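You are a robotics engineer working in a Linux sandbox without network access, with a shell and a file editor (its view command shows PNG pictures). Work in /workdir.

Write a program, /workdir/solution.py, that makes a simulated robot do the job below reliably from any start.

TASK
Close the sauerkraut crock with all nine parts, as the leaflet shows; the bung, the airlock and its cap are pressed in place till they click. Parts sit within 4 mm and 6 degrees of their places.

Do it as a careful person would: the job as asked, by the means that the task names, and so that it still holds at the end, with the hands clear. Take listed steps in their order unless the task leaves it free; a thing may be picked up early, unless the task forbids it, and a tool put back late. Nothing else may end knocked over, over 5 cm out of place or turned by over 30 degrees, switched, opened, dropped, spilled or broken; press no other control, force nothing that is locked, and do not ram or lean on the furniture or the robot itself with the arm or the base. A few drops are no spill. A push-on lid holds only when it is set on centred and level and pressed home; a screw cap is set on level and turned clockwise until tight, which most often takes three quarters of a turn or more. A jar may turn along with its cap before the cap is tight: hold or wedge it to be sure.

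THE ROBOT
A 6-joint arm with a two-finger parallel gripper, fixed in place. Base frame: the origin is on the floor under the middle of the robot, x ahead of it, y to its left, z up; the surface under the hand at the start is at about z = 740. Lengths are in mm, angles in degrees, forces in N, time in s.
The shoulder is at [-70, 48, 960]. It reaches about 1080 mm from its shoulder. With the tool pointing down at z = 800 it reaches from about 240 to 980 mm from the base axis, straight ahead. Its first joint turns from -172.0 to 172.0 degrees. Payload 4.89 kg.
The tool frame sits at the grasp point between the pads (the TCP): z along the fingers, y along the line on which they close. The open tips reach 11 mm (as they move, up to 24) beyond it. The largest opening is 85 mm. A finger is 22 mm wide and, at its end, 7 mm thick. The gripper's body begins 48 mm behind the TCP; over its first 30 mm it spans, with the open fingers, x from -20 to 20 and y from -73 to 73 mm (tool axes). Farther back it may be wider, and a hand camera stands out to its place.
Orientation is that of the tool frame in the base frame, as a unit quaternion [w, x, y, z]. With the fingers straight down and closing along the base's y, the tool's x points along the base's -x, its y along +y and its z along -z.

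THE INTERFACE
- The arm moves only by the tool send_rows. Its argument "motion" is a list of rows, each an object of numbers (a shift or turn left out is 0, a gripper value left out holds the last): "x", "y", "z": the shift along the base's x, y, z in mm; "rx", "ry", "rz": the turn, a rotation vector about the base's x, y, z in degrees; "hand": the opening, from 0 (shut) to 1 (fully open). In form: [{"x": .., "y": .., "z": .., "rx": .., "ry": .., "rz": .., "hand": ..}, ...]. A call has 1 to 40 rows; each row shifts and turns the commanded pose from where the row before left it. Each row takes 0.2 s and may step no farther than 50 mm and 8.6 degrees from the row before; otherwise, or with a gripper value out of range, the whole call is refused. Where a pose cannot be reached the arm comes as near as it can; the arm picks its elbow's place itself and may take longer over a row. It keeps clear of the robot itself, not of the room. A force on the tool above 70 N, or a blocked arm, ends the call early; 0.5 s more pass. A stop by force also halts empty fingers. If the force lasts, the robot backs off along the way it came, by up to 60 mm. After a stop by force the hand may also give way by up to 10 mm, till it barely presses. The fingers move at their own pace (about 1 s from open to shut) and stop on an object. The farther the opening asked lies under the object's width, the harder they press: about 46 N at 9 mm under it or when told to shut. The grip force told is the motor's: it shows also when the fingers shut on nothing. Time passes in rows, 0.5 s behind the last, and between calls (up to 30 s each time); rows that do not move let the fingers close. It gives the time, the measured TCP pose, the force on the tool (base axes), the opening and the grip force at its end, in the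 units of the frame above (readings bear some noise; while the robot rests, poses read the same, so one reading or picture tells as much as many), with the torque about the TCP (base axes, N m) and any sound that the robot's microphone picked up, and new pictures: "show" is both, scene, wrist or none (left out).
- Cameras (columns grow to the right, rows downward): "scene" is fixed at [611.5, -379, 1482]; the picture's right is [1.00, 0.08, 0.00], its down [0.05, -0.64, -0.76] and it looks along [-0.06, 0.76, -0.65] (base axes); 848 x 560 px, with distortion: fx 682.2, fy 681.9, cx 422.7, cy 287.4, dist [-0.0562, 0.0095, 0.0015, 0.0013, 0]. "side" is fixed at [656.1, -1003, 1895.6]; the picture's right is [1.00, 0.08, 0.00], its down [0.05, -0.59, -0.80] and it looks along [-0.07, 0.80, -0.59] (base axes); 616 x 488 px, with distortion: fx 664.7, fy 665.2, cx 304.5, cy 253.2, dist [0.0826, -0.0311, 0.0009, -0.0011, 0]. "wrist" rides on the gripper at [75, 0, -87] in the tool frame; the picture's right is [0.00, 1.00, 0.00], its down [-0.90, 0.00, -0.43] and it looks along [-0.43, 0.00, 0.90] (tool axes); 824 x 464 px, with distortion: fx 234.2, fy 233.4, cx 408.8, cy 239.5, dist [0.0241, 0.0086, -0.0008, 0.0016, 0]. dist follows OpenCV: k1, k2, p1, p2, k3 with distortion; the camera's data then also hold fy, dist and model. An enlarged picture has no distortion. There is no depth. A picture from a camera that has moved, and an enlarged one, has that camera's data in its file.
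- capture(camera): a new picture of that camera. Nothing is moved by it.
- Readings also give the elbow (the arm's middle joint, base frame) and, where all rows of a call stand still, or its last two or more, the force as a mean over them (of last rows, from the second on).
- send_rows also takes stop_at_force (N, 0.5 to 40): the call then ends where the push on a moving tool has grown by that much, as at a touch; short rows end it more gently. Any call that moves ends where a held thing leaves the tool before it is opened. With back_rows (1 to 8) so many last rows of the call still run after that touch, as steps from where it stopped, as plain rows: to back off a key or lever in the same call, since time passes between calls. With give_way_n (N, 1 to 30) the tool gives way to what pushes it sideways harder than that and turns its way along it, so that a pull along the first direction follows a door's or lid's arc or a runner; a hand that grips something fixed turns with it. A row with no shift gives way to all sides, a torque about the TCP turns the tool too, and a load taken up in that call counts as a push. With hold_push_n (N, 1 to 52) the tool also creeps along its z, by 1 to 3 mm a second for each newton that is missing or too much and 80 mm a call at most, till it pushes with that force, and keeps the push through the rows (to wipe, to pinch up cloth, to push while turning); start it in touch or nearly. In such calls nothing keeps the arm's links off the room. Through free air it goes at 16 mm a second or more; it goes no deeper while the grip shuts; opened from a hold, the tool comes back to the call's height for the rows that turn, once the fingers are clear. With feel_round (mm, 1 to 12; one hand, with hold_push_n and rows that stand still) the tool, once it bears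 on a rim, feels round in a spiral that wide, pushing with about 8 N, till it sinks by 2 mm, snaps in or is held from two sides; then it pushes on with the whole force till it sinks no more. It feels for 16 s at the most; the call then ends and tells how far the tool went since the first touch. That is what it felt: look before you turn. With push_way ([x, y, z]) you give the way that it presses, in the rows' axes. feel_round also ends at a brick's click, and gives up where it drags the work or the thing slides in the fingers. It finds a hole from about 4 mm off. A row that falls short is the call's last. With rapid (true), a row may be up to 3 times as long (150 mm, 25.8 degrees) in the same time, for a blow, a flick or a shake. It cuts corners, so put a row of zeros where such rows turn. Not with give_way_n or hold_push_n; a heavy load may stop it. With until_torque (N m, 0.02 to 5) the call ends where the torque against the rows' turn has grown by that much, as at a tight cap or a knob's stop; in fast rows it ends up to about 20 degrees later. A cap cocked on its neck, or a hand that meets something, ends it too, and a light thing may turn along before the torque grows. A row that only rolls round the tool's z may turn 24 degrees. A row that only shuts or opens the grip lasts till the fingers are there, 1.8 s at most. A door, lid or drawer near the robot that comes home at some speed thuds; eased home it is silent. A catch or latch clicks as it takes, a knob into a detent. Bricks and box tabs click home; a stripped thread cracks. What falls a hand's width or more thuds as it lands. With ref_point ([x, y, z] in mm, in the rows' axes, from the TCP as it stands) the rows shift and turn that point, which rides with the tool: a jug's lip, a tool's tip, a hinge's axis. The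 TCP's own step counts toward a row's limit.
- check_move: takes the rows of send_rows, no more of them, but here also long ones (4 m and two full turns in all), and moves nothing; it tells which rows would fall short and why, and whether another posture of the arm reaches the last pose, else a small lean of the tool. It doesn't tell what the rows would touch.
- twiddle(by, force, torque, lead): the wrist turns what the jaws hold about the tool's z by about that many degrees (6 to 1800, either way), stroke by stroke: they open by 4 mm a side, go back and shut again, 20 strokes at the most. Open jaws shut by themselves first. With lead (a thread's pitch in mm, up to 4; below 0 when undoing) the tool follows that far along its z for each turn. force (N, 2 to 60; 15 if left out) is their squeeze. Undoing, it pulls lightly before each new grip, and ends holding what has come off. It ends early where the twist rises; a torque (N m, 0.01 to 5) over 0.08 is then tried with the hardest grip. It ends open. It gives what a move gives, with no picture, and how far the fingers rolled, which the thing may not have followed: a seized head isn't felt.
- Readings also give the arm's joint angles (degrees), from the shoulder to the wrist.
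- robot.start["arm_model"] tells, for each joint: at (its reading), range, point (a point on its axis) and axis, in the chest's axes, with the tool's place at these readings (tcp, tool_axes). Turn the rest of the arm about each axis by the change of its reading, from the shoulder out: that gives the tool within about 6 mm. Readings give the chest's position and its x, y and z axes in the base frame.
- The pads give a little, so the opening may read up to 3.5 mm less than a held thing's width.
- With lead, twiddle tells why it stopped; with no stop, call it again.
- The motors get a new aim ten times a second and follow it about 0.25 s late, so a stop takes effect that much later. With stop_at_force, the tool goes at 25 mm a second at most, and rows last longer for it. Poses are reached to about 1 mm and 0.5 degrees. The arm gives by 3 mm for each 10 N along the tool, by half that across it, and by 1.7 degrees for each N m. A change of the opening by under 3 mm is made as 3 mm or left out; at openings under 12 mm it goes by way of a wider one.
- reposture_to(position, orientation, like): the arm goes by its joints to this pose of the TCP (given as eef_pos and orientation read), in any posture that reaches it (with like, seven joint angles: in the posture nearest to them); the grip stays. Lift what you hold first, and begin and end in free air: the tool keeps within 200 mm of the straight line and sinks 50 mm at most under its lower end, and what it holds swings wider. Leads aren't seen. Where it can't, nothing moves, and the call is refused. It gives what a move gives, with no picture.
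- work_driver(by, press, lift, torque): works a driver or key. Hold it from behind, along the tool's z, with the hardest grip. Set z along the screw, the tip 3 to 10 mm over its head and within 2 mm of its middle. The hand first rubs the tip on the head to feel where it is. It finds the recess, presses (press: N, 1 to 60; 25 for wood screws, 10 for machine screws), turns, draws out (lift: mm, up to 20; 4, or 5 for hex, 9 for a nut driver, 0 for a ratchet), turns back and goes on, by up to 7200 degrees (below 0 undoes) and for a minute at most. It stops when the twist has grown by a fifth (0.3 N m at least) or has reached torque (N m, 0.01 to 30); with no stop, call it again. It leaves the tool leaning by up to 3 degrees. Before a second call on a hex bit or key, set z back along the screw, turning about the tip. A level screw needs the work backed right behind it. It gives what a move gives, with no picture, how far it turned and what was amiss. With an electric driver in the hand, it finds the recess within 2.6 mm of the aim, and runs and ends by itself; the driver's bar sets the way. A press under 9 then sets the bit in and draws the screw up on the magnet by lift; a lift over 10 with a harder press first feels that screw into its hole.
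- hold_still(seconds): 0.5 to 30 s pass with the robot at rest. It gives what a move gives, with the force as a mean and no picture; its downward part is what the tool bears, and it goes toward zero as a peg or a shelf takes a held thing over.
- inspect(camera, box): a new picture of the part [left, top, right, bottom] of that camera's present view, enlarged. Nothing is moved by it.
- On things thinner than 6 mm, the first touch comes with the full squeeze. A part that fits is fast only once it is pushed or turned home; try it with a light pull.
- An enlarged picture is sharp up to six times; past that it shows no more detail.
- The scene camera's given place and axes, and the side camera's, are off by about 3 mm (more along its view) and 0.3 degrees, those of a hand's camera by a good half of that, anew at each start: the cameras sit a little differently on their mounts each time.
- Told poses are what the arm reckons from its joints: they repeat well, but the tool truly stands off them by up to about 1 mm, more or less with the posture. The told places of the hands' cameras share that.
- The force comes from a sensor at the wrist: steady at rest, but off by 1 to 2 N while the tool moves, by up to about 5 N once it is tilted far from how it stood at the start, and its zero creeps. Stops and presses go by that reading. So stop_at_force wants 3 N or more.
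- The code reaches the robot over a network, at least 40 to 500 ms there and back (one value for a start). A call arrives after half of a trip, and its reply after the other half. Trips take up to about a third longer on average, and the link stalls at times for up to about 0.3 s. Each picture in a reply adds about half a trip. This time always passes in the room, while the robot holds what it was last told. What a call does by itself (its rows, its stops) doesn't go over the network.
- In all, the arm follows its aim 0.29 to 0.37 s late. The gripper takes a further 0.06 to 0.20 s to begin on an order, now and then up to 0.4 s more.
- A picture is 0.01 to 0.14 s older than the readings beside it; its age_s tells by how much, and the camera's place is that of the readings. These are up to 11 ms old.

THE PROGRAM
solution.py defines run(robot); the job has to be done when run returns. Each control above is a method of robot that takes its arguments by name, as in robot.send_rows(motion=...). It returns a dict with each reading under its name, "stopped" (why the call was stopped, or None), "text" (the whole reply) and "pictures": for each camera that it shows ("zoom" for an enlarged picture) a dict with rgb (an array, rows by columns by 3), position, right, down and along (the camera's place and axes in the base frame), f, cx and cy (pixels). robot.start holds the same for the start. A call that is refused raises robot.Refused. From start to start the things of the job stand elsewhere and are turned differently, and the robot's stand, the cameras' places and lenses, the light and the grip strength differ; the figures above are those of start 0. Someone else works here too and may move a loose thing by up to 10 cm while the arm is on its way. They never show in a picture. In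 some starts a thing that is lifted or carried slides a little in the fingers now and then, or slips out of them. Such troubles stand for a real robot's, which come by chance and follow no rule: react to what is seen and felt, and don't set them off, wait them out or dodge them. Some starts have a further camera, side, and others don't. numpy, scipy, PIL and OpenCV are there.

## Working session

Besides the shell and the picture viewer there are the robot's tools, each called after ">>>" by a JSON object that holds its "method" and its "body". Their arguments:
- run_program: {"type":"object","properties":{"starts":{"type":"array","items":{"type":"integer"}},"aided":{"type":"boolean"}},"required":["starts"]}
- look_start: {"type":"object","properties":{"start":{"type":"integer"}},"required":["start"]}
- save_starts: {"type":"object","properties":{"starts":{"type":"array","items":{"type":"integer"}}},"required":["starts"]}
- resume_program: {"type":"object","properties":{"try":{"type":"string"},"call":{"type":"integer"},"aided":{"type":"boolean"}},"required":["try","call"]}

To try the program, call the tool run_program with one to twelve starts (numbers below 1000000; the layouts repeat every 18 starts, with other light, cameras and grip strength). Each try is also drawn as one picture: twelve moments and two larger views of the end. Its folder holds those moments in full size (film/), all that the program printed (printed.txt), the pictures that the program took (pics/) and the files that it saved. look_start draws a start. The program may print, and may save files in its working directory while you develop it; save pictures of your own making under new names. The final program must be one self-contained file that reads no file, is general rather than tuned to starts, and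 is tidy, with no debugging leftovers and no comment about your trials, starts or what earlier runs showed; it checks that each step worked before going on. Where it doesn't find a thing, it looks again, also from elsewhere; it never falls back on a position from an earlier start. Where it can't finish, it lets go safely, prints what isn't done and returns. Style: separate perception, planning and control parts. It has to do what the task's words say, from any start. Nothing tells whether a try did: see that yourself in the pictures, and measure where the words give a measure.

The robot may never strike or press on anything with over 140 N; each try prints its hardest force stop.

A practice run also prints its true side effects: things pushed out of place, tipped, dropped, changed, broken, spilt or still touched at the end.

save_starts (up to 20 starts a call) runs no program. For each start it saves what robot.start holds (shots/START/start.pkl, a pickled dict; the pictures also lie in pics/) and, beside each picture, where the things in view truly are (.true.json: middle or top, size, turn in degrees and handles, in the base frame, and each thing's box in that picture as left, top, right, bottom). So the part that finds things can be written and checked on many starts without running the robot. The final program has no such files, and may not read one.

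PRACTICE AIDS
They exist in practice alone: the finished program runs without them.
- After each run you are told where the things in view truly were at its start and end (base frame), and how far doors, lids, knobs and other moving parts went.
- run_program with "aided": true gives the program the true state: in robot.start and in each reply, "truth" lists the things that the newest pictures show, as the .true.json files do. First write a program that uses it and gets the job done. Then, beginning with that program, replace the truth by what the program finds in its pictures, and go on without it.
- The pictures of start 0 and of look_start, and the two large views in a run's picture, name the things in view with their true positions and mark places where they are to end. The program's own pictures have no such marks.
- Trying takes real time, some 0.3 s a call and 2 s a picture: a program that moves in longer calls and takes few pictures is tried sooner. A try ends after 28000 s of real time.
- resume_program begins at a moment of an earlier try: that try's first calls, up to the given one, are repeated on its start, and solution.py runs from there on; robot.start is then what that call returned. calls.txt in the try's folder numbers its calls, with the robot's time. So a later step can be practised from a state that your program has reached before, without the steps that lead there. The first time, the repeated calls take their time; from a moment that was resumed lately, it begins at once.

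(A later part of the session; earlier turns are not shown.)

```bash
cd /workdir; cat src/60_control.py src/70_handler.py src/80_job.py
```

```text
# ======================================================================================
# Control
# ======================================================================================

STILL = {"x": 0.0}
GIVE = 0.35                 # mm for each newton, a little less than the arm truly gives


class Arm:
    """Sends moves to the robot and keeps its latest readings."""

    def __init__(self, robot):
        self.robot = robot
        self.snaps = 0
        self._note(robot.start)

    def listen(self, reply):
        self.snaps += any(sound in str(reply.get("heard")) for sound in ("snap", "click"))

    def _note(self, reply):
        w, x, y, z = reply["orientation"]
        self.tool = Pose(Rotation.from_quat([x, y, z, w]).as_matrix(), reply["eef_pos"])
        self.opening = reply["grip_width"]
        self.squeeze = reply["finger_force"]
        self.force = np.array(reply.get("mean force", reply["ft_force"]))
        self.stopped = reply["stopped"] or next((key for key in reply if key.startswith("out of reach")), None)
        self.listen(reply)

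    def _send(self, rows, **options):
        for first in range(0, len(rows), 40):
            try:
                self._note(self.robot.send_rows(motion=rows[first:first + 40], **options))
            except self.robot.Refused as refusal:
                self.stopped = str(refusal)
            if self.stopped:
                return False
        return True

    def _rows(self, poses, pace):
        rows, last = [], self.tool
        for pose in poses:
            shift, spin = pose.p - last.p, rotvec(pose.R @ last.R.T)
            count = math.ceil(max(length(shift) / pace, length(spin) / min(8.0, pace / 3), 1e-6))
            rows += [dict(zip(("x", "y", "z", "rx", "ry", "rz"), (np.r_[shift, spin] / count).tolist()))] * count
            last = pose
        return rows

    def move(self, poses, pace=45.0, rest=3):
        """Move through free air, by `pace` mm a row at most."""
        if not self._send(self._rows(poses, pace) + [STILL] * rest):
            raise Trouble(self.stopped)

    def nudge(self, shift):
        return self._send(self._rows([self.tool.shifted(shift)], 4) + [STILL] * 2)

    def settle_at(self, pose, tolerance=0.45):
        """Make small moves till the joints' friction no longer keeps the tool off a pose."""
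        for _ in range(3):
            if length(pose.p - self.tool.p) > tolerance:
                self.nudge(0.75 * (pose.p - self.tool.p))

    def feel(self, pose, force, pace):
        """Move toward a pose, but stop at a touch; tell whether the way was free."""
        if self._send(self._rows([pose], pace), stop_at_force=force):
            return True
        if "as much as was asked" not in self.stopped:
            raise Trouble(self.stopped)
        return False

    def press(self, way, force, travel, unloaded):
        """Push step by step, giving way to the sides, till a snap, a force or a travel; then ease off.

        `unloaded` is the reading of the force in free air.
        """
        start, snaps = self.tool.p, self.snaps
        for _ in range(40):
            push = (unloaded - self.force) @ way
            if self.snaps > snaps or push > force - 1 or (self.tool.p - start) @ way > travel:
                break
            sideways = self.force - unloaded + push * way
            if not self.nudge(np.clip(GIVE * (force - push), 1, 2.5) * way + GIVE / 3 * sideways):
                break
        self.ease_off(way, unloaded)

    def feel_round(self, way, unloaded):
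        """Let a held part that bears on a rim find its opening."""
        self._send([STILL] * 5, hold_push_n=10, push_way=way.tolist(), feel_round=3)
        self.ease_off(way, unloaded)

    def ease_off(self, way, unloaded):
        """Take the load off, so that neither the arm nor a springy seat jumps when the fingers let go."""
        for _ in range(7):
            load = self.force - unloaded
            is_pushing = load @ way < -0.8
            if is_pushing or length(load) > 3:
                self.nudge(GIVE / 3 * (load + 2 * (load @ way) * way) - 0.5 * is_pushing * way)

    def set_opening(self, opening, rest=1):
        self._send([{"hand": float(np.clip(opening / FULL_OPENING, 0, 1))}] + [STILL] * rest)


class Mover:
    """Takes the hand, with what it holds, to a pose by a clear path."""

    def __init__(self, arm, world, planner):
        self.arm, self.world, self.planner = arm, world, planner
        self.way_out = None     # where to back off to from a tight place

    def back_off(self):
        if self.way_out is not None:
            offset = self.way_out - self.arm.tool.p
            self.arm.move([self.arm.tool.shifted(unit(offset) * min(length(offset), 18))], 6, rest=0)
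            self.arm.move([Pose(self.arm.tool.R, self.way_out)], 20, rest=2)
            self.way_out = None
            self.world.carry(self.arm.tool)

    def go(self, tool, headroom=45.0):
        """Paths keep over `headroom`, since something may have been put in the way."""
        self.back_off()
        world = self.world
        unknown = Body(Shape([box((-750, -450, 0), (750, 400, headroom))]), world.fixed["mat"].pose)
        obstacles = world.bodies(world.held) + [unknown]
        path = self.planner.route(self.arm.tool, tool, self.arm.opening, obstacles, world.load())
        try:
            self.arm.move(path)
        except Trouble as trouble:
            if "out of reach" in str(trouble) or "blocked" in str(trouble):
                self.planner.kinematics.barred.append(self.planner.kinematics.joints(tool))
            raise
        finally:
            world.carry(self.arm.tool)
# ======================================================================================
# Skills: taking, putting and pressing
# ======================================================================================

SQUEEZE = {"plate": 10, "weight": 10, "seal": 6, "lid": 10, "bung": 8, "airlock": 7, "float": 5, "cap": 6}
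FULL_PUSH = 56.0
# How hard a part is pushed while it is held, and till how far short of home. The bung must get past a springy lip.
LIGHT_PUSH = (7.0, 0.5)
HELD_PUSHES = {"bung": (28.0, 5.8), "airlock": (14.0, 0.5)}


class BadHold(Trouble):
    """The part has to be set down and taken anew."""


class Blocked(Missed):
    """Something lies where the fingers were to go."""


class Handler:
    """Moves one part at a time."""

    def __init__(self, world, planner, mover, lookout):
        self.world, self.planner, self.mover, self.lookout, self.arm = world, planner, mover, lookout, mover.arm

    def is_holding(self):
        world = self.world
        return bool(world.held) and self.arm.squeeze > 4 and (
            self.arm.opening > world.grip.width - SQUEEZE[kind_of(world.held)] + 1.2)

    def take(self, name, grip, station, views):
        arm, world = self.arm, self.world
        self.mover.go(station.above(PICK_HOVER))
        station.tool = self.lookout.confirm(name, views) @ station.tool
        arm.set_opening(station.opening)
        self.mover.way_out = station.above(PICK_HOVER).p
        arm.move([station.above(PICK_HOVER - 10), station.above(40)], 15, rest=1)
        if arm.feel(station.tool, 6, 4):
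            arm.settle_at(station.tool, 0.7)
        elif length(arm.tool.p - station.tool.p) > 3:
            world.blocks.append(station.tool)
            raise Blocked("the fingers met something")
        arm.set_opening(grip.width - SQUEEZE[kind_of(name)], rest=2)
        closing = arm.tool.R[:, 1]
        centred = arm.tool.shifted(closing * ((station.tool.p - arm.tool.p) @ closing))
        world.held = name
        world.grip = Grip(grip.pose @ station.tool.inverse() @ centred, grip.width, grip.cost, leeway=2.0)
        if not self.is_holding() or arm.opening > grip.width + 2.5:
            world.held = None
            arm.set_opening(station.opening)
            raise Missed("the fingers didn't close on it as they should")
        world.handled.add(name)
        if not world.is_on_crock(name):     # rise on a slant where something overhangs it
            halfway = station.above(PICK_HOVER / 2)
            aside = self.planner.sidestep(halfway, arm.opening, world.hiders(name), world.load(), 5)
            self.mover.way_out = self.mover.way_out + aside.p - halfway.p
        self.mover.back_off()

    def line_up(self, name):
        """Bring the held part over its seat, and give the station that puts it home."""
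        arm, world = self.arm, self.world
        station = self.planner.place(name, world.grip, arm.tool)[1]
        if station is None:
            raise BadHold("it can't be put home as it is held")
        hover = SEATS[kind_of(name)].entry + PLACE_HOVER - release_height(name, world.grip)
        self.mover.go(station.above(hover))
        for _ in range(4):
            if not self.is_holding():
                raise Trouble("it slipped out")
            if not self.lookout.see_at_seat(name):
                raise BadHold("it isn't in the fingers as it was taken")
            part = world.loose[name]
            world.grip.pose = part.pose.inverse() @ arm.tool
            home = min(world.seats(name), key=lambda pose: length(rotvec(pose.R @ part.pose.R.T)))
            if angle_between(part.pose.axis, home.axis) > 35:
                raise BadHold("it sits askew in the fingers")
            if part.shape.is_round:
                home = Pose(swing(part.pose.axis, home.axis) @ part.pose.R, home.p)
            fall = unit(home.axis + 1.5 * Z) * release_height(name, world.grip)
            station.tool = home.shifted(fall) @ world.grip.pose
            station.way = SEATS[kind_of(name)].way_out(home.axis)
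            goal = station.above(hover)
            if length(goal.p - arm.tool.p) < 3 and length(rotvec(goal.R @ arm.tool.R.T)) < 2.5:
                return station
            arm.move([goal], 10)
            world.carry(arm.tool)
        raise BadHold("it keeps shifting in the fingers")

    def put(self, name, is_retry):
        """Lower the held part into its seat and let go."""
        arm, seat = self.arm, SEATS[kind_of(name)]
        station = self.line_up(name)
        raised = release_height(name, self.world.grip)
        depth, down, snaps = seat.entry - raised, -station.way, arm.snaps

        def left():
            return (station.tool.p - arm.tool.p) @ down

        self.mover.way_out = station.above(depth + PLACE_HOVER).p
        arm.move([station.above(depth + 8)], 8, rest=1)
        arm.settle_at(station.above(depth + 8))
        unloaded = arm.force
        if depth < 25 or arm.feel(station.above(8), 4, 2.5):
            arm.feel(station.above(0 if raised else -6), 4, 1)
        allowed = depth - 3 if seat.clicks else min(6, seat.entry / 2)
        if left() > 1.2 and (seat.clicks or left() < 10):
            force, short = HELD_PUSHES.get(name, LIGHT_PUSH)
            arm.press(down, force, left() - short, unloaded)
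        elif seat.clicks:
            arm.ease_off(down, unloaded)
        if left() > allowed and is_retry and arm.snaps == snaps:
            arm.feel_round(down, unloaded)
        if left() > 2 and arm.snaps > snaps:    # the jolt of the click has made the arm back off, lid and all
            arm.feel(station.above(-2), 4, 1)
        elif left() > allowed:
            raise Trouble("it doesn't go in")
        self.let_go(station, depth + PLACE_HOVER + 35)
        self.world.loose[name] = self.world.loose[name].at(self.world.loose[name].pose.shifted(raised * down))

    def let_go(self, station, clearance):
        self.world.carry(self.arm.tool)
        self.world.held = None
        self.arm.set_opening(station.opening)
        self.mover.way_out = station.above(clearance).p
        self.mover.back_off()
        self.arm.set_opening(FULL_OPENING)

    def set_down(self):
        """Put the held part on a free piece of the mat."""
        station = self.planner.rest(self.world.held, self.world.grip, self.arm.tool)[1]
        if station is None:
            raise Trouble("there is no place to set it down")
        self.mover.go(station.above(PICK_HOVER))
        self.mover.way_out = station.above(PICK_HOVER).p
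        self.arm.feel(station.above(-10), 4, 2)
        self.let_go(station, PICK_HOVER)

    def shove(self, name):
        """Push a part away from what keeps the fingers from it."""
        arm, body = self.arm, self.world.loose[name]
        station, way = self.planner.shove(name, arm.tool)
        self.mover.go(station.above(PICK_HOVER))
        arm.set_opening(0)
        self.mover.way_out = station.above(PICK_HOVER).p
        if arm.feel(station.tool, 5, 4):
            arm.feel(station.tool.shifted(way * (SHOVE_RUN_UP + SHOVE)), 9, 4)
            pushed = max(0, (arm.tool.p - station.tool.p) @ way - SHOVE_RUN_UP / 2)
            self.world.loose[name] = body.at(body.pose.shifted(pushed * way))
            self.world.handled.add(name)
            self.mover.way_out = arm.tool.p + PICK_HOVER * Z - 8 * way
        self.mover.back_off()
        arm.set_opening(FULL_OPENING)

    def press_home(self, name):
        """Press a part into its seat with the finger tips, till it snaps."""
        arm = self.arm
        station = self.planner.press(name, arm.tool)
        self.mover.go(station.above(30))
        arm.set_opening(station.opening)
        self.mover.way_out = station.above(40).p
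        arm.move([station.above(8)], 8, rest=1)
        arm.settle_at(station.above(8))
        unloaded = arm.force
        if not arm.feel(station.above(-6), 4, 1):
            arm.press(-station.way, FULL_PUSH, self.world.misplacement(name)[1] + 6, unloaded)
        part = self.world.loose[name]
        sunk = np.clip((station.tool.p - arm.tool.p) @ station.way, 0, max(0, self.world.misplacement(name)[1]))
        self.world.loose[name] = part.at(part.pose.shifted(-sunk * station.way))
        self.mover.back_off()
        arm.set_opening(FULL_OPENING)
# ======================================================================================
# The job
# ======================================================================================

TRIES = 10                  # for each part


class Job:
    """Puts the parts in one after the other, and goes on only when the last one is seen to be home."""

    def __init__(self, robot):
        kinematics = Kinematics(robot.start)
        self.world, self.arm = World(), Arm(robot)
        self.parking = self.arm.tool
        self.eyes = Eyes(robot, self.arm, kinematics)
        self.planner = Planner(self.world, kinematics, self.eyes.whole["scene"].pose.p)
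        self.mover = Mover(self.arm, self.world, self.planner)
        self.lookout = Lookout(self.world, self.eyes, self.planner, self.mover)
        self.handler = Handler(self.world, self.planner, self.mover, self.lookout)

    def get_bearings(self):
        """Find the things on the table, and measure the crock."""
        for _ in range(3):
            try:
                self.lookout.survey()
                self.lookout.study_crock()
                return
            except Trouble as trouble:
                print(f"first look: {trouble}")
        raise Trouble("the crock and its parts can't be made out")

    def fetch(self, name, is_lost):
        """Get a part into the hand, unless it sits in its seat. If need be, it is laid out better first."""
        world = self.world
        for _ in range(4):
            views, is_lost = self.lookout.find_and_study(name, is_lost), False
            if world.is_near_home(name) and self.lookout.see_at_seat(name) and (
                    world.is_home(name) or world.is_entered(name)):
                return
            grip, station = self.planner.transfer(name, self.arm.tool, self.planner.place)
            if grip is not None:
                self.handler.take(name, grip, station, views)
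                return
            if not (self.lay_out(name, views) or any(self.lay_out(other, self.lookout.find_and_study(other))
                                                     for other in world.neighbours(name, 50))):
                self.handler.shove(name)
        raise Trouble("no grip suits both its place and its seat")

    def lay_out(self, name, views):
        """Move a part to a free piece of the mat; tell whether there was a way to."""
        grip, station = self.planner.transfer(name, self.arm.tool, self.planner.rest)
        if grip is not None:
            self.handler.take(name, grip, station, views)
            self.handler.set_down()
        return grip is not None

    def secure(self, name, snaps):
        """See that a part is home; press it if it has to click and hasn't since `snaps` were counted."""
        world, seat = self.world, SEATS[kind_of(name)]
        for presses in range(4):
            is_seen = self.lookout.see_at_seat(name)
            if seat.clicks and self.arm.snaps > snaps:
                if not (is_seen and world.is_home(name)):
                    world.loose[name] = Body(SHAPES[name], world.seats(name)[0])
                return
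            if not is_seen:
                raise Trouble("it isn't in its seat")
            if world.is_home(name) and (not seat.clicks or presses == 3):
                return
            if not world.is_entered(name) or presses == 3:
                raise Trouble("it sits badly")
            self.handler.press_home(name)

    def recover(self, name, trouble):
        """Bring the hand and the world's picture in order after a trouble; tell whether to search for the part."""
        is_lost = bool(self.world.held) and not self.handler.is_holding()
        if is_lost:
            self.world.carry(self.arm.tool)
            self.world.slips.append((self.world.held, self.world.grip.width, self.world.grip.cost))
            self.world.held = None
        self.mover.back_off()
        if not self.world.held:
            self.arm.set_opening(FULL_OPENING)
        if isinstance(trouble, CrockMoved):
            self.lookout.study_crock()
        elif isinstance(trouble, Blocked):
            self.lookout.study_neighbours(name)
        elif self.world.held and (self.world.held != name or isinstance(trouble, BadHold)):
            self.handler.set_down()
        return is_lost or isinstance(trouble, Missed) and not self.world.is_on_crock(name)

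    def install(self, name):
        snaps, trouble = self.arm.snaps, None
        for _ in range(TRIES):
            try:
                is_lost = trouble is not None and self.recover(name, trouble)
                is_retry = bool(self.world.held)
                has_clicked = SEATS[kind_of(name)].clicks and self.arm.snaps > snaps
                if not (is_retry or has_clicked):
                    self.fetch(name, is_lost)
                if self.world.held:
                    self.handler.put(name, is_retry)
                self.secure(name, snaps)
                self.world.seated.append(name)
                return
            except Trouble as new_trouble:
                trouble = new_trouble
                print(f"{name}: {trouble}")
        raise Trouble(f"gave up on the {name}")

    def recheck(self, name):
        """See that a part wasn't pushed off its place by the one after it."""
        self.world.seated.remove(name)
        self.install(name)

    def retire(self):
        """Set down what the hand still holds, and lift the hand clear of everything."""
        self.mover.back_off()
        if self.handler.is_holding():
            self.handler.set_down()
        self.arm.set_opening(FULL_OPENING)
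        if "mat" in self.world.fixed:
            self.mover.go(self.parking, 120)

    def run(self):
        try:
            self.get_bearings()
            for name in ORDER:
                self.install(name)
                if name == "weight 2":
                    self.recheck("weight 1")
        except Trouble as trouble:
            print(f"Stopping: {trouble}.")
        for _ in range(3):
            try:
                self.retire()
                break
            except Trouble as trouble:
                print(f"drawing back: {trouble}")
        missing = [name for name in ORDER if name not in self.world.seated]
        print(f"Not done: {', '.join(missing)}." if missing else "The crock is closed.")


def run(robot):
    Job(robot).run()
```

```bash
cd /workdir; cat src/25_robot.py src/28_world.py; cat rs.sh x_resume.py x_e.py x_fault.py x_log.py; ls runs | tail -20
```

```text
# ======================================================================================
# The robot's own shape and reach
# ======================================================================================

FULL_OPENING = 85.0
PAD_LENGTH, PAD_HALF_WIDTH, PAD_THICKNESS = 37.5, 11.0, 7.0
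FINGERS_DOWN = turn(Y, 180)
CAMERA_PLACE = np.array([75.0, 0.0, -87.6])


def tip_reach(opening):
    """How far the finger tips lie beyond the TCP; they swing forward as they close."""
    return float(np.sqrt(57.15 ** 2 - (opening / 2 - 4.9) ** 2) - 32.3)


def pad_boxes(opening):
    half, tip = opening / 2, tip_reach(opening)
    return [box((-PAD_HALF_WIDTH, side * half, tip - PAD_LENGTH), (PAD_HALF_WIDTH, side * (half + PAD_THICKNESS), tip))
            for side in (-1, 1)]


@functools.lru_cache(maxsize=None)
def hand_shape(opening):
    half, tip = opening / 2, tip_reach(opening)
    knuckle = np.array([(half + 1, tip - 38), (half + 15, tip - 38), (half + 31, tip - 47),
                        (63 + 0.25 * half, -63 - 0.4 * half), (60, -78 - 0.4 * half), (7, -84)])
    solids = pad_boxes(opening)
    for side in (-1, 1):
        solids.append(box((-8, side * (half + 6), tip - 40), (8, side * (half + 13.7), tip - 6.5)))
        outline = cv2.convexHull(np.float32(knuckle * (side, 1)))[:, 0]
        solids.append(Prism(outline, -18, 18, Pose(np.column_stack([Y, Z, X]))))
    solids += [box((-15, -42, -100), (15, 42, -48)), rod((0, 0, -100), (0, 0, -200), 39),
               box((-55, -25, -122), (-30, 25, -83)), box((36, -6, -127), (70, 6, -103))]
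    return Shape(solids, round_about_z=False)


@functools.lru_cache(maxsize=None)
def hand_points(opening):
    """Points on the hand, each with the room it needs: little at the tips, more toward the wrist."""
    solids = hand_shape(opening).solids + [box((63, -15, -119), (99, 15, -82))]
    points = np.vstack([solid.surface(5 if i < 2 else 14)[0] for i, solid in enumerate(solids)])
    return points, np.interp(tip_reach(opening) - points[:, 2], (10, 40, 100), (1.0, 3.0, 8.0))


class Kinematics:
    """The arm in its working posture: elbow up, wrist out. Joints are numbered from 0, at the base."""

    def __init__(self, start):
        model = start["arm_model"]
        moving = [i for i, axis in enumerate(model["axis"]) if length(axis) > 0.5]
        points = np.array(model["point"])[moving] + start["chest position"]
        axes = np.array(model["axis"])[moving]
        self.limits = np.array(model["range"])[moving]
        self.base = points[0]
        self.sideways = (points - self.base) @ axes[1]
        self.upper, self.fore = (length(np.cross(points[i + 1] - points[i], axes[1])) for i in (1, 2))
        self.wrist = -(points[5] - points[4]) @ axes[4]
        self.hand = (np.add(model["tcp"], start["chest position"]) - points[4]) @ axes[5]
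        self.barred = []    # joint angles that the robot wouldn't go to

    def joints(self, tool):
        """Joint angles for a tool pose; the arm is taken as stretched where it can't reach that far."""
        x, z = tool.R[:, 0], tool.R[:, 2]
        centre = tool.p - self.hand * z - self.base
        q0 = math.atan2(centre[1], centre[0]) - math.asin(min(1, self.sideways[4] / math.hypot(*centre[:2])))
        out, side = np.array([math.cos(q0), math.sin(q0), 0]), np.array([-math.sin(q0), math.cos(q0), 0])
        q4 = math.acos(min(1, max(-1, z @ side)))
        pitch = math.atan2(-z @ out, -z[2])
        link = math.cos(pitch) * out - math.sin(pitch) * Z
        radial, height = (centre - self.wrist * link) @ out, centre[2] - self.wrist * link[2]
        bend = (radial ** 2 + height ** 2 - self.upper ** 2 - self.fore ** 2) / (2 * self.upper * self.fore)
        q2 = math.acos(min(1, max(-1, bend)))
        q1 = math.atan2(radial, height) - math.atan2(self.fore * math.sin(q2), self.upper + self.fore * math.cos(q2))
        q5 = math.atan2(tool.R[:, 1] @ link, -x @ link)
        return np.degrees([q0, q1, q2, q1 + q2 - pitch, q4, q5])

    def reaches(self, tool, spare=1.0):
        """Whether the pose lies clear of the joints' ends, the arm's dead points and the forearm."""
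        q = self.joints(tool)
        return (np.all((q > self.limits[:, 0] + 6 * spare) & (q < self.limits[:, 1] - 6 * spare))
                and 12 + 10 * spare < q[2] < 140 and abs(q[4] - 90) < 68 - 6 * spare
                and (q[4] < 105 or self._room_at_forearm(tool) > 12 + 10 * spare)
                and (spare < 1 or all(np.abs(q - barred).max() > 12 for barred in self.barred)))

    def _room_at_forearm(self, tool):
        elbow, wrist, radius = self.links(tool)[2]
        offsets, span = tool.apply(hand_points(FULL_OPENING)[0][::3]) - elbow, wrist - elbow
        nearest = np.clip(offsets @ span / (span @ span), 0, 1)[:, None] * span
        return np.linalg.norm(offsets - nearest, axis=1).min() - radius

    def wrist_angles(self, tool):
        """The tool's attitude as pitch (toward the base), sideways swing and roll."""
        q = self.joints(tool)
        return np.array([q[1] + q[2] - q[3], q[4], q[5]])

    def pose(self, position, angles):
        pitch, swing_angle, roll = angles
        offset = self.sideways[4] + self.hand * math.cos(math.radians(swing_angle))
        away = np.subtract(position, self.base)[:2]
        q0 = bearing(away) - math.degrees(math.asin(np.clip(offset / length(away), -1, 1)))
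        return Pose(turn(Z, q0) @ turn(Y, pitch) @ turn(X, 90 - swing_angle) @ turn(Z, -roll) @ FINGERS_DOWN, position)

    def pose_within_reach(self, position, angles):
        """The same, but drawn in toward the base as far as it takes."""
        inward = unit(np.r_[(self.base - position)[:2], 0])
        poses = (self.pose(position + pull * inward, angles) for pull in range(0, 200, 10))
        return next((pose for pose in poses if self.reaches(pose, 0.7)), self.pose(position, angles))

    def links(self, tool):
        """The arm's links as (from, to, radius)."""
        q0, q1, q2, q3 = self.joints(tool)[:4]
        out, side = heading(q0), heading(q0 + 90)

        def direction(angle):
            return math.cos(math.radians(angle)) * Z + math.sin(math.radians(angle)) * out

        elbow = self.base + self.upper * direction(q1)
        wrist = elbow + self.fore * direction(q1 + q2)
        link, wide = direction(q1 + q2 - q3 + 90), self.sideways[4] * side
        centre = wrist + wide + self.wrist * link
        return [(self.base + wide, elbow + wide, 58), (elbow - 30 * side, elbow + 1.3 * wide, 62), (elbow, wrist, 44),
                (wrist - 30 * side, wrist + wide, 44), (wrist + wide - 35 * link, centre, 44),
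                (centre - 35 * tool.axis, centre + 60 * tool.axis, 44)]

    def points(self, tool, opening):
        """Points on the hand and in the arm, each with the room it needs."""
        points, room = hand_points(round(opening))
        links = self.links(tool)[2:]
        return (np.vstack([tool.apply(points)] + [np.linspace(a, b, 8) for a, b, _ in links]),
                np.r_[room, np.repeat(np.add([radius for _, _, radius in links], (34, 34, 15, 15)), 8)])

    def bodies(self, tool, opening):
        """The hand and the arm, as things that hide others."""
        return [Body(hand_shape(round(opening)), tool)] + [
            Body(Shape([rod(a, b, radius)]), Pose()) for a, b, radius in self.links(tool)]


# ======================================================================================
# What is known about the table
# ======================================================================================

TABLE_HEIGHT = 740.0
HOME_DISTANCE, HOME_ANGLE = 3.2, 4.5


class Trouble(Exception):
    """A step didn't go as planned; a new look and a new try may mend it."""


def kind_of(name):
    return name.split()[0]


@dataclass
class Seat:
    """Where a part goes: on the axis of its support, so high over the support's origin."""
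    support: str
    height: float
    entry: float            # how far it goes down from where it first may touch
    clicks: bool = False
    creep: float = 0.0      # on a slope it, or what it bears, creeps down by this much times the slope's sine

    def allowance(self, axis):
        """The shift up the slope that makes up for the creep."""
        return self.creep * (Z - axis[2] * axis)

    def way_out(self, axis):
        """The direction from home to the middle of the seat's mouth."""
        return unit(self.entry * axis - self.allowance(axis))


SEATS = {
    "plate": Seat("crock", 55, 49, creep=8),
    "weight": Seat("crock", 61, 43, creep=17),
    "seal": Seat("crock", 100, 4),
    "lid": Seat("crock", 104, 7, creep=5),
    "bung": Seat("lid", 25, 12, clicks=True),
    "airlock": Seat("bung", 4, 20, clicks=True),
    "float": Seat("airlock", 27, 41),
    "cap": Seat("airlock", 60.5, 7.5, clicks=True),
}
ORDER = ("plate", "weight 1", "weight 2", "seal", "lid", "bung", "airlock", "float", "cap")
COVERS = ("seal", "lid", "bung", "airlock")


class World:
    """Fixed things, loose things (the crock and its parts), and which parts are in the crock."""

    def __init__(self):
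        self.fixed = {"table": Body(Shape([box((-2000, -2000, -300), (2000, 2000, 0))]), along_axis(TABLE_HEIGHT))}
        self.loose = {}
        self.seated = []
        self.handled = set()    # the parts that have been lifted, and so may have fallen anywhere
        self.slips = []         # (name, width, cost) of the grips out of which a part has slipped
        self.mirages = []       # (kind, place) where a close look didn't find what was expected
        self.blocks = []        # the tool poses on the way to which the fingers met something
        self.held = None        # the name of the part in the hand
        self.grip = None

    def bodies(self, *without):
        return [body for name, body in {**self.fixed, **self.loose}.items() if name not in without]

    def grounds(self):
        return [self.fixed["table"], self.fixed["mat"]]

    def hiders(self, *without):
        return self.bodies("table", "mat", *without)

    def load(self):
        """The held part in the tool's frame, or None."""
        return self.held and Body(SHAPES[kind_of(self.held)], self.grip.pose.inverse())

    def carry(self, tool):
        """Put the held part where the hand has it."""
        if self.held:
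            self.loose[self.held] = self.load().at(tool @ self.load().pose)

    def may_have_fallen(self, kind):
        return any(kind_of(name) == kind and name not in self.seated for name in self.handled)

    def neighbours(self, name, within):
        """The other parts that lie about within a distance of one, the nearest first."""
        gaps = {other: self.loose[other].distance(self.loose[name].points, within + 1).min()
                for other in ORDER if other in self.loose and other not in (name, *self.seated)}
        return [other for other in sorted(gaps, key=gaps.get) if gaps[other] < within]

    def members(self, name):
        """The names of a thing and of all that sits in it."""
        return [name, *self.seated] if name == "crock" else [name]

    def shell(self, crock="crock"):
        """The crock and the parts that close it as one body, in the crock's frame."""
        frame = self.loose["crock"].pose
        parts = [self.loose[name].at(frame.inverse() @ self.loose[name].pose) for name in self.seated if name in COVERS]
        return Body(Group([Body(SHAPES[crock], Pose()), *parts]), frame)

    def move_crock(self, pose):
        change = pose @ self.loose["crock"].pose.inverse()
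        for name in self.members("crock"):
            self.loose[name] = self.loose[name].at(change @ self.loose[name].pose)

    def ground(self, point):
        """The height of the mat or the table under a point."""
        mat = self.fixed["mat"]
        probe = np.array([[point[0], point[1], mat.middle[2]]])
        return mat.pose.p[2] + MAT_HEIGHT * (mat.distance(probe)[0] < 0)

    def is_on_crock(self, name):
        return length(self.loose["crock"].pose.local(self.loose[name].middle)[:2]) < 75

    def seats(self, name):
        """The poses in which a part is home, leaving aside the free spin of a round one."""
        seat = SEATS[kind_of(name)]
        home = self.loose[seat.support].pose @ along_axis(seat.height)
        home = home.shifted(seat.allowance(home.axis))
        if kind_of(name) != "weight":
            return [home]
        taken = [self.loose[other].middle for other in self.seated if kind_of(other) == "weight" and other != name]
        return [pose for pose in (home, home @ Pose(turn(Z, 180))) if all(pose.local(point)[1] < 0 for point in taken)]

    def misplacement(self, name):
        """How far a part is from home: sideways, upward, and in degrees."""
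        body = self.loose[name]
        errors = []
        for seat in self.seats(name):
            offset = seat.local(body.middle) - body.shape.middle
            angle = angle_between(seat.axis, body.pose.axis) if body.shape.is_round else length(
                rotvec(seat.R.T @ body.pose.R))
            errors.append((length(offset[:2]), offset[2], angle))
        return min(errors, key=lambda error: error[0])

    def is_home(self, name):
        sideways, upward, angle = self.misplacement(name)
        if name == "float":     # once it is down in the airlock, its walls keep it within the limits
            return sideways < 5 and abs(upward) < 2.5
        return math.hypot(sideways, upward) < HOME_DISTANCE and angle < HOME_ANGLE

    def is_near_home(self, name):
        sideways, upward, _ = self.misplacement(name)
        return sideways < 12 and abs(upward) < 20

    def is_entered(self, name):
        """Whether a part that clicks sits in the mouth of its seat, ready to be pressed."""
        seat, (sideways, upward, angle) = SEATS[kind_of(name)], self.misplacement(name)
        return seat.clicks and sideways < 4 and upward < seat.entry - 1.2 and angle < 11


#!/bin/bash
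# rs.sh RUN CALL name : build the resume harness to install one part
cat > x_e.py <<E2
RESUME=('$1',$2)
def experiment(J):
    J.world.handled.add('$3')
    go_on(J,['$3'])
E2
python3 build.py x_log.py x_resume.py x_e.py
# ---- resume harness: RESUME=(run dir, call) ; experiment(job) is defined in the file after this one ----
def _mk(d):
    k,p=d
    if isinstance(k,str): return Body(SHAPES[k],Pose(*p))
    if k[0][0]=='H':
        h=Heap.__new__(Heap); vars(h).update(k[0][1]); return Body(Shape([h],False),Pose(*p))
    return Body(Shape([Round(s[1],Pose(*s[2])) if s[0]=='R' else Prism(s[1],s[2],s[3],Pose(*s[4])) for s in k],False),Pose(*p))
def resumed(robot):
    L=pickle.load(open(f'/workdir/runs/{RESUME[0]}/log.pkl','rb'))
    sn=[s for s in L['snaps'] if s['call']<=RESUME[1]][-1]
    spy=_Spy(robot); pics={c:robot.capture(camera=c)['pictures'][c] for c in ('scene','wrist')}
    spy.start={**L['start'],**robot.start,'pictures':pics,'arm_model':L['start']['arm_model'],'chest position':L['start']['chest position']}
    LOG['start']={k:v for k,v in spy.start.items() if k!='pictures'}
    J=_JOB[0]=Job(spy); W=J.world; J.parking=Pose(FINGERS_DOWN,L['start']['eef_pos']); J.arm.snaps=0
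    W.fixed={k:_mk(b) for k,b in sn['fixed'].items()}; W.loose={k:_mk(b) for k,b in sn['loose'].items()}; W.seated=list(sn['seated']); W.handled=set(W.seated)
    W.held=sn['held']; W.grip=sn['grip'] and Grip(Pose(*sn['grip'][0]),sn['grip'][1],1.0,2.0)
    J.eyes.mounts={k:Pose(*m) for k,m in sn['mounts'].items()}; J.eyes.is_calibrated=True
    J.eyes.gains=sn.get('gains',{})
    return J
def go_on(J,names):
    try:
        for n in names: J.install(n)
    except Trouble as t: print('stop',t)
    J.retire()
def run(robot):
    try: experiment(resumed(robot))
    except Exception as e: say(traceback.format_exc()); print('EXC',repr(e))
    finally: say('end cpu',time.process_time()-_T0); pickle.dump(LOG,open('log.pkl','wb'))
RESUME=('034_start40',423)
def experiment(J):
    J.world.handled.add('bung')
    go_on(J,['bung'])
# ---- practice only: let go of each part once on its way ----
_RNG=np.random.default_rng(int(time.time()*1e6)%2**31); _DROPPED={}; _ARMED=[None]
_line_up=Handler.line_up
def _lu(self,name):
    if _DROPPED.get(name,0)<DROPS.get(name,1): _ARMED[0]=name
    try: return _line_up(self,name)
    finally: _ARMED[0]=None
Handler.line_up=_lu
_move=Arm.move
def _mv(self,poses,pace=45.0,rest=3):
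    if _ARMED[0] and pace==45.0:
        name=_ARMED[0]; _ARMED[0]=None; _DROPPED[name]=_DROPPED.get(name,0)+1
        rows=[dict(r) for r in self._rows(poses,pace)]; k=int(len(rows)*_RNG.uniform(0.15,0.85))
        rows[k]['hand']=min(1,(self.opening+30)/85); self._send(rows[:k+3]+[STILL]*3); say('INJECT',name,k,len(rows))
        raise Trouble('let go')
    return _move(self,poses,pace,rest)
Arm.move=_mv
DROPS={'cap':2,'float':2,'bung':2}
def _print(*a):
    if 'let go' not in a[0] and 'looking again' not in a[0]: __import__('builtins').print(*a)
# ---- practice only: the crock is believed to be elsewhere, once, as if it had been moved ----
_SHIFT_AT=[ORDER[int(_RNG.integers(9))]]
_put=Handler.put
def _pt(self,name,is_retry):
    if _SHIFT_AT[0]==name and _DROPPED.get(name,0)>=DROPS.get(name,1):
        _SHIFT_AT[0]=None; W=self.world; c=W.loose['crock'].pose; d=_RNG.uniform(25,95)*heading(_RNG.uniform(0,360))
        W.move_crock(c.shifted(d)); say('INJECT crock',name,d)
    return _put(self,name,is_retry)
Handler.put=_pt
# ---- development hooks ----
import pickle, time, traceback
LOG=dict(views=[],fits=[],events=[],snaps=[]); _T0=time.process_time(); _ROBOT=None; _CALL=[0]; _DEPTH=[0]; _TRUTH={}
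_TXT=open('log.txt','w')
NAMES={'sauerkraut crock':'crock','press plate':'plate','half-moon weight':'weight','crock seal':'seal','crock lid':'lid','rubber bung':'bung','airlock':'airlock','airlock float':'float','airlock cap':'cap'}
np.set_printoptions(precision=1,suppress=True,linewidth=200)
def say(*a):
    _TXT.write(' '.join(f'{x:.2f}' if isinstance(x,(float,np.floating)) else str(x) for x in a)+'\n'); _TXT.flush()
def _pp(p): return (p.R,p.p)
def _db(b):
    if isinstance(b.shape.solids[0],Heap): return ([('H',vars(b.shape.solids[0]))],_pp(b.pose))
    if isinstance(b.shape,Group): return ([('G',[_db(x) for x in b.shape.bodies])],_pp(b.pose))
    if isinstance(b.shape,Squashed): return ('bung',_pp(b.pose))
    for k,s in SHAPES.items():
        if s is b.shape: return (k,_pp(b.pose))
    return ([('R',s.outline,_pp(s.pose)) if isinstance(s,Round) else ('P',s.outline,s.bottom,s.top,_pp(s.pose)) for s in b.shape.solids],_pp(b.pose))
def _kind(b): d=_db(b)[0]; return d if isinstance(d,str) else 'other'
class _Spy:
    def __init__(s,r): s.r=r; s.start=r.start; s.Refused=r.Refused
    def __getattr__(s,n):
        def f(**k):
            r=getattr(s.r,n)(**k); _CALL[0]+=1
            if r.get('truth'): _TRUTH['last']=r['truth']
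            if n=='send_rows':
                m=k['motion']; tot=np.array([sum(x.get(c,0) for x in m) for c in 'xyz']); o={a:(np.round(b,2) if a=='push_way' else b) for a,b in k.items() if a!='motion'}
                extra={a:b for a,b in r.items() if a not in s.start and a not in('mean force','mean torque','truth') and a[:4] not in('join','stop')}
                say(f'   #{_CALL[0]} t{r["time"]} rows',len(m),tot,'hand %.1f'%(m[0]['hand']*85) if 'hand' in m[0] else '',o or '','->',np.array(r['eef_pos']),'F',np.array(r.get('mean force',r['ft_force'])),'w',r['grip_width'],r['finger_force'],('TOUCH' if 'as was asked' in (r['stopped'] or '') else (r['stopped'] or '')[:100]),extra or '')
            return r
        return f
_picture=Eyes.picture
def _pic(self,camera,points=None,slack=0.3):
    v=_picture(self,camera,points,slack); v.id=len(LOG['views']); T=v.told
    LOG['views'].append(dict(cam=camera,call=_CALL[0],tool=_pp(self.arm.tool),w=self.arm.opening,pose=_pp(v.pose),slack=slack,jpg=cv2.imencode('.jpg',v.rgb,[1,97,cv2.IMWRITE_JPEG_SAMPLING_FACTOR,cv2.IMWRITE_JPEG_SAMPLING_FACTOR_444])[1],truth=_TRUTH.pop('last',None),pic=dict(f=v.f,cx=v.centre[0],cy=v.centre[1],position=T.p,right=T.R[:,0],down=T.R[:,1],along=T.R[:,2])))
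    return v
Eyes.picture=_pic
def _wrapfit(fn,name):
    def g(views,*a,**k):
        vs=[(v.id,_pp(v.pose),v.slack) for v in views]
        _DEPTH[0]+=1
        try: f=fn(views,*a,**k)
        finally: _DEPTH[0]-=1
        if _DEPTH[0]==0 and f is not None:
            def enc(x): return ('B',_db(x)) if isinstance(x,Body) else ('V',None) if name=='recognise' and x is a[1] else ('L',[_db(y) for y in x]) if isinstance(x,list) and x and isinstance(x[0],Body) else ('W',None) if isinstance(x,World) else ('V',x)
            LOG['fits'].append(dict(fn=name,views=vs,args=[enc(x) for x in a],kw={q:enc(x) for q,x in k.items()},out=_db(f.body),score=f.score))
            d=''
            if isinstance(a[0],Body): d=f'moved {f.body.middle-a[0].middle} {length(rotvec(f.body.pose.R@a[0].pose.R.T)):.1f}deg'
            say(f'  fit{len(LOG["fits"])-1}',name,_kind(f.body),'v',[v[0] for v in vs] if len(vs)<6 else len(vs),f.score,[round(s,2) for s in f.scores.values()][:5],'mid',f.body.middle,'tilt %.1f yaw %.1f'%(f.body.tilt,bearing(f.body.pose.R[:,0])),d)
        return f
    return g
fit_body=_wrapfit(fit_body,'fit_body'); recognise=_wrapfit(recognise,'recognise'); find=_wrapfit(find,'find')
_JOB=[None]
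def _trace(cls,n):
    fn=getattr(cls,n)
    def g(self,*a,**k):
        say(f'{n}',*[x for x in a if isinstance(x,(str,Trouble))],f'[call {_CALL[0]}, cpu {time.process_time()-_T0:.0f}]'); J=_JOB[0]; W=J.world
        LOG['snaps'].append(dict(fn=n,args=[x for x in a if isinstance(x,str)],call=_CALL[0],nfit=len(LOG['fits']),tool=_pp(J.arm.tool),w=J.arm.opening,fixed={q:_db(b) for q,b in W.fixed.items() if b},loose={q:_db(b) for q,b in W.loose.items()},seated=list(W.seated),mounts={q:_pp(m) for q,m in J.eyes.mounts.items()},gains=dict(J.eyes.gains),held=W.held,grip=W.grip and (_pp(W.grip.pose),W.grip.width)))
        try: r=fn(self,*a,**k)
        except Trouble as e:
            if not hasattr(e,'told'): say('TROUBLE in',n,e); e.told=1
            raise
        if n=='transfer' and r[0]: g_,s=r; say('   grip pitch %.0f'%angle_between(g_.pose.axis,-Z),'w',g_.width,'p',g_.pose.p,'lean %.0f'%angle_between(s.tool.axis,-Z),'open',s.opening)
        elif n=='see_at_seat' and not W.held: say('   =>',a[0],r,np.array(W.misplacement(a[0])))
        return r
    setattr(cls,n,g)
for _c in (Job,Lookout,Handler):
    for _n,_f in list(vars(_c).items()):
        if callable(_f) and _n not in('run','is_holding','find_and_study','let_go','identify') and not _n.startswith('_'): _trace(_c,_n)
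_trace(Planner,'transfer')
_print=print
def print(*a): say('PRINT',*a); _print(*a)
def run(robot):
    LOG['start']={k:v for k,v in robot.start.items() if k!='pictures'}
    try: _JOB[0]=Job(_Spy(robot)); _JOB[0].run()
    except Exception as e: say(traceback.format_exc()); print('EXC',repr(e))
    finally: import resource; say('end cpu',time.process_time()-_T0,'MB',resource.getrusage(0).ru_maxrss//1024); pickle.dump(LOG,open('log.pkl','wb'))
031_start88
031_start89
031_start91
032_start83
033_start100
033_start101
033_start103
033_start92
033_start93
033_start95
033_start96
033_start99
034_start37
034_start38
034_start40
034_start45
034_start47
034_start51
035_start47
036_start40
```

```bash
cd /workdir; cut -c1-230 runs/036_start40/log.txt | head -120; cat t15.py
```

```text
install bung [call 0, cpu 1]
fetch bung [call 0, cpu 1]
study bung [call 0, cpu 1]
   #1 t921.0 rows 12 [  0.9 -23.5  78.1]   -> [ 502.5  200.5 1032.4] F [ 1.3  0.  -0.9] w 84.80 0.00  
  fit0 recognise bung v [0, 1] 0.12 [0.02, 0.22] mid [483.2 216.8 923.1] tilt 68.4 yaw -17.3 
TROUBLE in study it isn't where it was
PRINT bung: it isn't where it was; looking again
search bung [call 3, cpu 2]
   #4 t925.6 rows 7 [-26.3  44.4  26.4]   -> [ 475.9  244.7 1058.5] F [ 1.1 -0.4 -0.9] w 84.80 0.00  
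spot bung [call 6, cpu 3]
  fit1 find bung v [2, 3] 0.36 [0.79, 0.12] mid [482.5 343.  765. ] tilt 81.8 yaw -7.6 
study bung [call 6, cpu 10]
   #7 t937.9 rows 17 [  43.1  105.9 -192. ]   -> [519.3 350.5 866.9] F [ 1.6 -1.7 -0.4] w 84.80 0.00  
  fit2 recognise bung v [4, 5] 0.42 [0.2, 0.69] mid [477.7 330.2 759.4] tilt 94.6 yaw -19.6 
TROUBLE in study it isn't where it was
spot bung [call 9, cpu 11]
  fit3 find bung v [2, 3] 0.36 [0.79, 0.12] mid [482.5 343.  765. ] tilt 81.8 yaw -7.6 
study bung [call 9, cpu 17]
   #10 t951.8 rows 27 [-16.7  75.4 -35.4]   -> [502.5 425.9 830.9] F [ 3.2 -3.3 -0.3] w 84.80 0.00  
  fit4 recognise bung v [6, 7] 0.32 [0.37, 0.27] mid [481.4 336.1 763.1] tilt 63.3 yaw -14.6 
TROUBLE in study it isn't where it was
overviews [call 12, cpu 18]
TROUBLE in overviews no clear way for the arm
PRINT bung: no clear way for the arm
recover bung no clear way for the arm [call 12, cpu 20]
   #13 t956.8 rows 2 [0. 0. 0.] hand 85.0  -> [502.4 425.9 831. ] F [ 3.  -3.4 -0.1] w 84.80 0.00  
fetch bung [call 13, cpu 20]
study bung [call 13, cpu 20]
   #14 t961.5 rows 17 [   8.1 -194.1  200.7]   -> [ 510.5  232.  1031.9] F [ 1.1 -0.2 -0.8] w 84.80 0.10  
  fit5 recognise bung v [8, 9] 0.17 [0.11, 0.24] mid [487.8 220.5 913.5] tilt 68.6 yaw -28.8 
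TROUBLE in study it isn't where it was
PRINT bung: it isn't where it was; looking again
search bung [call 16, cpu 22]
   #17 t968.4 rows 18 [-40.2   8.3  26.9]   -> [ 470.4  239.5 1058.5] F [ 1.1 -0.2 -0.9] w 84.80 0.10  
spot bung [call 19, cpu 22]
  fit6 find bung v [10, 11] 0.41 [0.41] mid [198.5 202.3 753.8] tilt 90.1 yaw 24.9 
study bung [call 19, cpu 30]
   #20 t980.8 rows 15 [-255.5    1.4 -205.1]   -> [214.  240.  853.9] F [ 2.6 -2.1 -0.6] w 84.80 0.10  
  fit7 recognise bung v [12, 13] 0.21 [0.06, 0.35] mid [196.  196.5 753.1] tilt 84.5 yaw -36.6 
TROUBLE in study it isn't where it was
spot bung [call 22, cpu 32]
  fit8 find bung v [10, 11] 0.41 [0.41] mid [198.5 202.3 753.8] tilt 90.1 yaw 24.9 
study bung [call 22, cpu 38]
   #23 t992.1 rows 9 [ 35.1   9.8 -17.3]   -> [249.5 250.  836.5] F [ 2.1 -3.1 -0.3] w 84.80 0.10  
  fit9 recognise bung v [14, 15] 0.21 [0.06, 0.35] mid [198.2 194.5 752.8] tilt 84.4 yaw -36.7 
TROUBLE in study it isn't where it was
overviews [call 25, cpu 40]
TROUBLE in overviews no clear way for the arm
PRINT bung: no clear way for the arm
recover bung no clear way for the arm [call 25, cpu 43]
   #26 t999.1 rows 2 [0. 0. 0.] hand 85.0  -> [249.5 250.  836.5] F [ 2.1 -3.2 -0.5] w 84.80 0.10  
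fetch bung [call 26, cpu 43]
study bung [call 26, cpu 43]
   #27 t1003.9 rows 18 [249.  -28.  197.5]   -> [ 498.6  222.3 1033.4] F [ 1.6 -1.1 -0.5] w 84.80 0.10  
  fit10 recognise bung v [16, 17] 0.12 [0.02, 0.23] mid [481.2 218.8 916.9] tilt 68.5 yaw -17.6 
TROUBLE in study it isn't where it was
PRINT bung: it isn't where it was; looking again
search bung [call 29, cpu 45]
   #30 t1008.4 rows 7 [-0.8 25.4 25.4]   -> [ 497.6  247.5 1059.6] F [ 1.3 -0.4 -1.1] w 84.80 0.00  
spot bung [call 32, cpu 45]
overviews [call 32, cpu 53]
   #33 t1020.1 rows 12 [197.  -77.2  56.4]   -> [ 694.3  170.6 1116.1] F [ 0.9 -0.3 -0.8] w 84.80 0.00  
   #37 t1024.6 rows 12 [-154.9  155.6   -0.1]   -> [ 539.6  326.  1116.2] F [ 1.  -0.5 -0.9] w 84.80 0.00  
   #41 t1029.1 rows 12 [-165.6  163.9   -0.2]   -> [ 373.5  490.  1115.8] F [ 1.  -0.4 -1. ] w 84.80 0.00  
   #45 t1037.1 rows 29 [-214.1   78.4    0.2]   -> [ 160.1  569.3 1115.9] F [ 1.4 -0.4 -1.1] w 84.80 0.00  
review bung [call 48, cpu 54]
  fit11 fit_body airlock v 12 0.08 [0.15, 0.01, 0.0, 0.09, 0.09] mid [689.1  97.1 771.7] tilt 89.8 yaw 93.1 moved [ 1.9 -2.2  2.5] 2.9deg
spot airlock [call 48, cpu 54]
  fit12 find airlock v 12 0.60 [0.56, 0.64, 0.6] mid [676.6  52.3 755.7] tilt 90.3 yaw 97.1 
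  fit13 fit_body float v 12 0.75 [0.76, 0.68, 0.8, 0.77] mid [672.7 214.  768.1] tilt 0.7 yaw -0.0 moved [ 0.5  1.4 -0.2] 0.2deg
  fit14 fit_body cap v 12 0.80 [0.79, 0.81] mid [790.6  42.8 756.9] tilt 1.6 yaw 0.0 moved [0.2 1.4 0.3] 0.5deg
spot bung [call 48, cpu 78]
  fit15 find bung v 12 0.40 [0.25, 0.59] mid [434.1 -43.4 757.1] tilt 85.1 yaw -42.3 
study bung [call 48, cpu 104]
   #49 t1074.3 rows 27 [ 326.4 -608.3 -264.3]   -> [485.2 -40.2 852. ] F [ 1.4 -1.8 -0.8] w 84.80 0.00  
  fit16 recognise bung v [32, 33] 0.21 [0.06, 0.37] mid [434.1 -45.  747.4] tilt 86.4 yaw -37.5 
TROUBLE in study it isn't where it was
spot bung [call 51, cpu 106]
  fit17 find bung v 12 0.40 [0.25, 0.59] mid [434.1 -43.4 757.1] tilt 85.1 yaw -42.3 
study bung [call 51, cpu 131]
   #52 t1104.4 rows 11 [ -8.4 -23.3   2.4]   -> [477.1 -63.4 854.3] F [ 0.7 -0.1 -1.1] w 84.80 0.10  
  fit18 recognise bung v [34, 35] 0.24 [0.1, 0.39] mid [437.  -46.4 750.3] tilt 84.5 yaw -40.9 
TROUBLE in study it isn't where it was
TROUBLE in search it isn't in sight
PRINT bung: it isn't in sight
recover bung it isn't in sight [call 54, cpu 132]
   #55 t1107.5 rows 2 [0. 0. 0.] hand 85.0  -> [477.1 -63.4 854.3] F [ 0.8 -0.1 -1.2] w 84.80 0.00  
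fetch bung [call 55, cpu 132]
study bung [call 55, cpu 132]
   #56 t1112.1 rows 17 [ 20.7 237.9 169.6]   -> [ 497.4  173.9 1024.2] F [ 0.3  0.5 -1.4] w 84.80 0.10  
  fit19 recognise bung v [36, 37] 0.15 [0.08, 0.22] mid [488.  212.6 922.6] tilt 68.4 yaw -17.2 
TROUBLE in study it isn't where it was
PRINT bung: it isn't where it was; looking again
search bung [call 58, cpu 134]
   #59 t1116.9 rows 8 [-7.  74.8 34.6]   -> [ 491.1  249.1 1058.5] F [ 1.1 -0.3 -1.3] w 84.80 0.00  
spot bung [call 61, cpu 134]
  fit20 find bung v [38, 39] 0.37 [0.37] mid [363.2 407.7 754.4] tilt 68.1 yaw -19.2 
study bung [call 61, cpu 142]
   #62 t1128.8 rows 13 [-108.   160.3 -197.8]   -> [382.6 408.8 860.8] F [ 1.9 -0.9 -0.9] w 84.80 0.00  
  fit21 recognise bung v [40, 41] 0.14 [0.04, 0.23] mid [358.  402.5 751.3] tilt 68.5 yaw -17.3 
TROUBLE in study it isn't where it was
spot bung [call 64, cpu 143]
  fit22 find bung v [38, 39] 0.37 [0.37] mid [363.2 407.7 754.4] tilt 68.1 yaw -19.2 
study bung [call 64, cpu 149]
   #65 t1139.1 rows 6 [ 0.5  0.6 -0.1]   -> [383.7 408.7 860.9] F [ 1.6 -1.1 -0.6] w 84.80 0.20  
  fit23 recognise bung v [42, 43] 0.19 [0.08, 0.31] mid [353.4 399.3 755.5] tilt 68.7 yaw -17.5 
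TROUBLE in study it isn't where it was
overviews [call 67, cpu 151]
   #68 t1148.1 rows 29 [-111.2  145.3  255.1]   -> [ 271.9  555.1 1115.8] F [ 1.4 -0.4 -1.1] w 84.80 0.00  
   #72 t1152.4 rows 12 [ 155.8 -157.     0.2]   -> [ 427.7  397.9 1115.8] F [ 1.1 -0.1 -1.1] w 84.80 0.10  
   #76 t1156.9 rows 12 [ 155.2 -155.7    0.2]   -> [ 583.4  243.  1115.5] F [ 1.2 -0.1 -0.9] w 84.80 0.00  
   #80 t1161.3 rows 12 [ 154.7 -156.8    0.5]   -> [ 738.3   85.8 1116.6] F [ 1.2 -0.1 -1. ] w 84.80 0.00  
review bung [call 83, cpu 152]
  fit24 fit_body airlock v 12 0.67 [0.62, 0.64, 0.62, 0.86, 0.63] mid [676.4  51.4 756.7] tilt 90.3 yaw 97.5 moved [-0.2 -0.9  1. ] 0.3deg
  fit25 fit_body float v 12 0.79 [0.79, 0.82, 0.77, 0.78, 0.82] mid [672.6 213.  768.2] tilt 0.8 yaw -0.0 moved [ 0.4  0.5 -0.1] 0.2deg
  fit26 fit_body cap v 12 0.83 [0.79, 0.81, 0.96, 0.83] mid [790.6  41.6 757.2] tilt 1.8 yaw 0.0 moved [0.3 0.1 0.5] 0.0deg
spot bung [call 83, cpu 153]
  fit27 find bung v 12 0.72 [0.78, 0.67] mid [515.9 209.1 752.7] tilt 89.0 yaw 45.0 
study bung [call 83, cpu 155]
   #84 t1170.4 rows 19 [-206.1   95.  -260.9]   -> [532.4 180.7 856.2] F [-0.5  1.1 -1.5] w 84.80 0.00  
# replay the last failing route of a run
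from dev import *
def world_at(r,sn):
    W=World(); W.fixed={k:mkbody(b) for k,b in sn['fixed'].items()}; W.loose={k:mkbody(b) for k,b in sn['loose'].items()}; W.seated=list(sn['seated'])
    W.held=sn['held']; W.grip=sn['grip'] and Grip(Pose(*sn['grip'][0]),sn['grip'][1],1,2); return W,Planner(W,r.K,np.array([611,-379,1482.]))
if __name__=='__main__':
  for n in sys.argv[1:]:
    r=Run(n); sn=[s for s in r.L['snaps'] if s['fn'] in('line_up',)][-1]; W,P=world_at(r,sn); tool=Pose(*sn['tool'])
    print(n,sn['fn'],sn['args'],'held',W.held,tool.p,'w',sn['w'],'joints',r.K.joints(tool),'reach',r.K.reaches(tool,.3))
    held=W.load()
    st=P.place(W.held,W.grip,tool)[1]; g=st.above(SEATS[kind_of(W.held)].entry+PLACE_HOVER)
    unknown = Body(Shape([box((-750, -450, 0), (750, 400, 45))]), W.fixed["mat"].pose)
    t=time.time()
    try: path=P.route(tool,g,sn['w'],W.bodies(W.held)+[unknown],held); print('  ok',len(path),max(p.p[2] for p in path),'%.1fs'%(time.time()-t))
    except Trouble as e: print('  FAIL',e,'%.1fs'%(time.time()-t))
```

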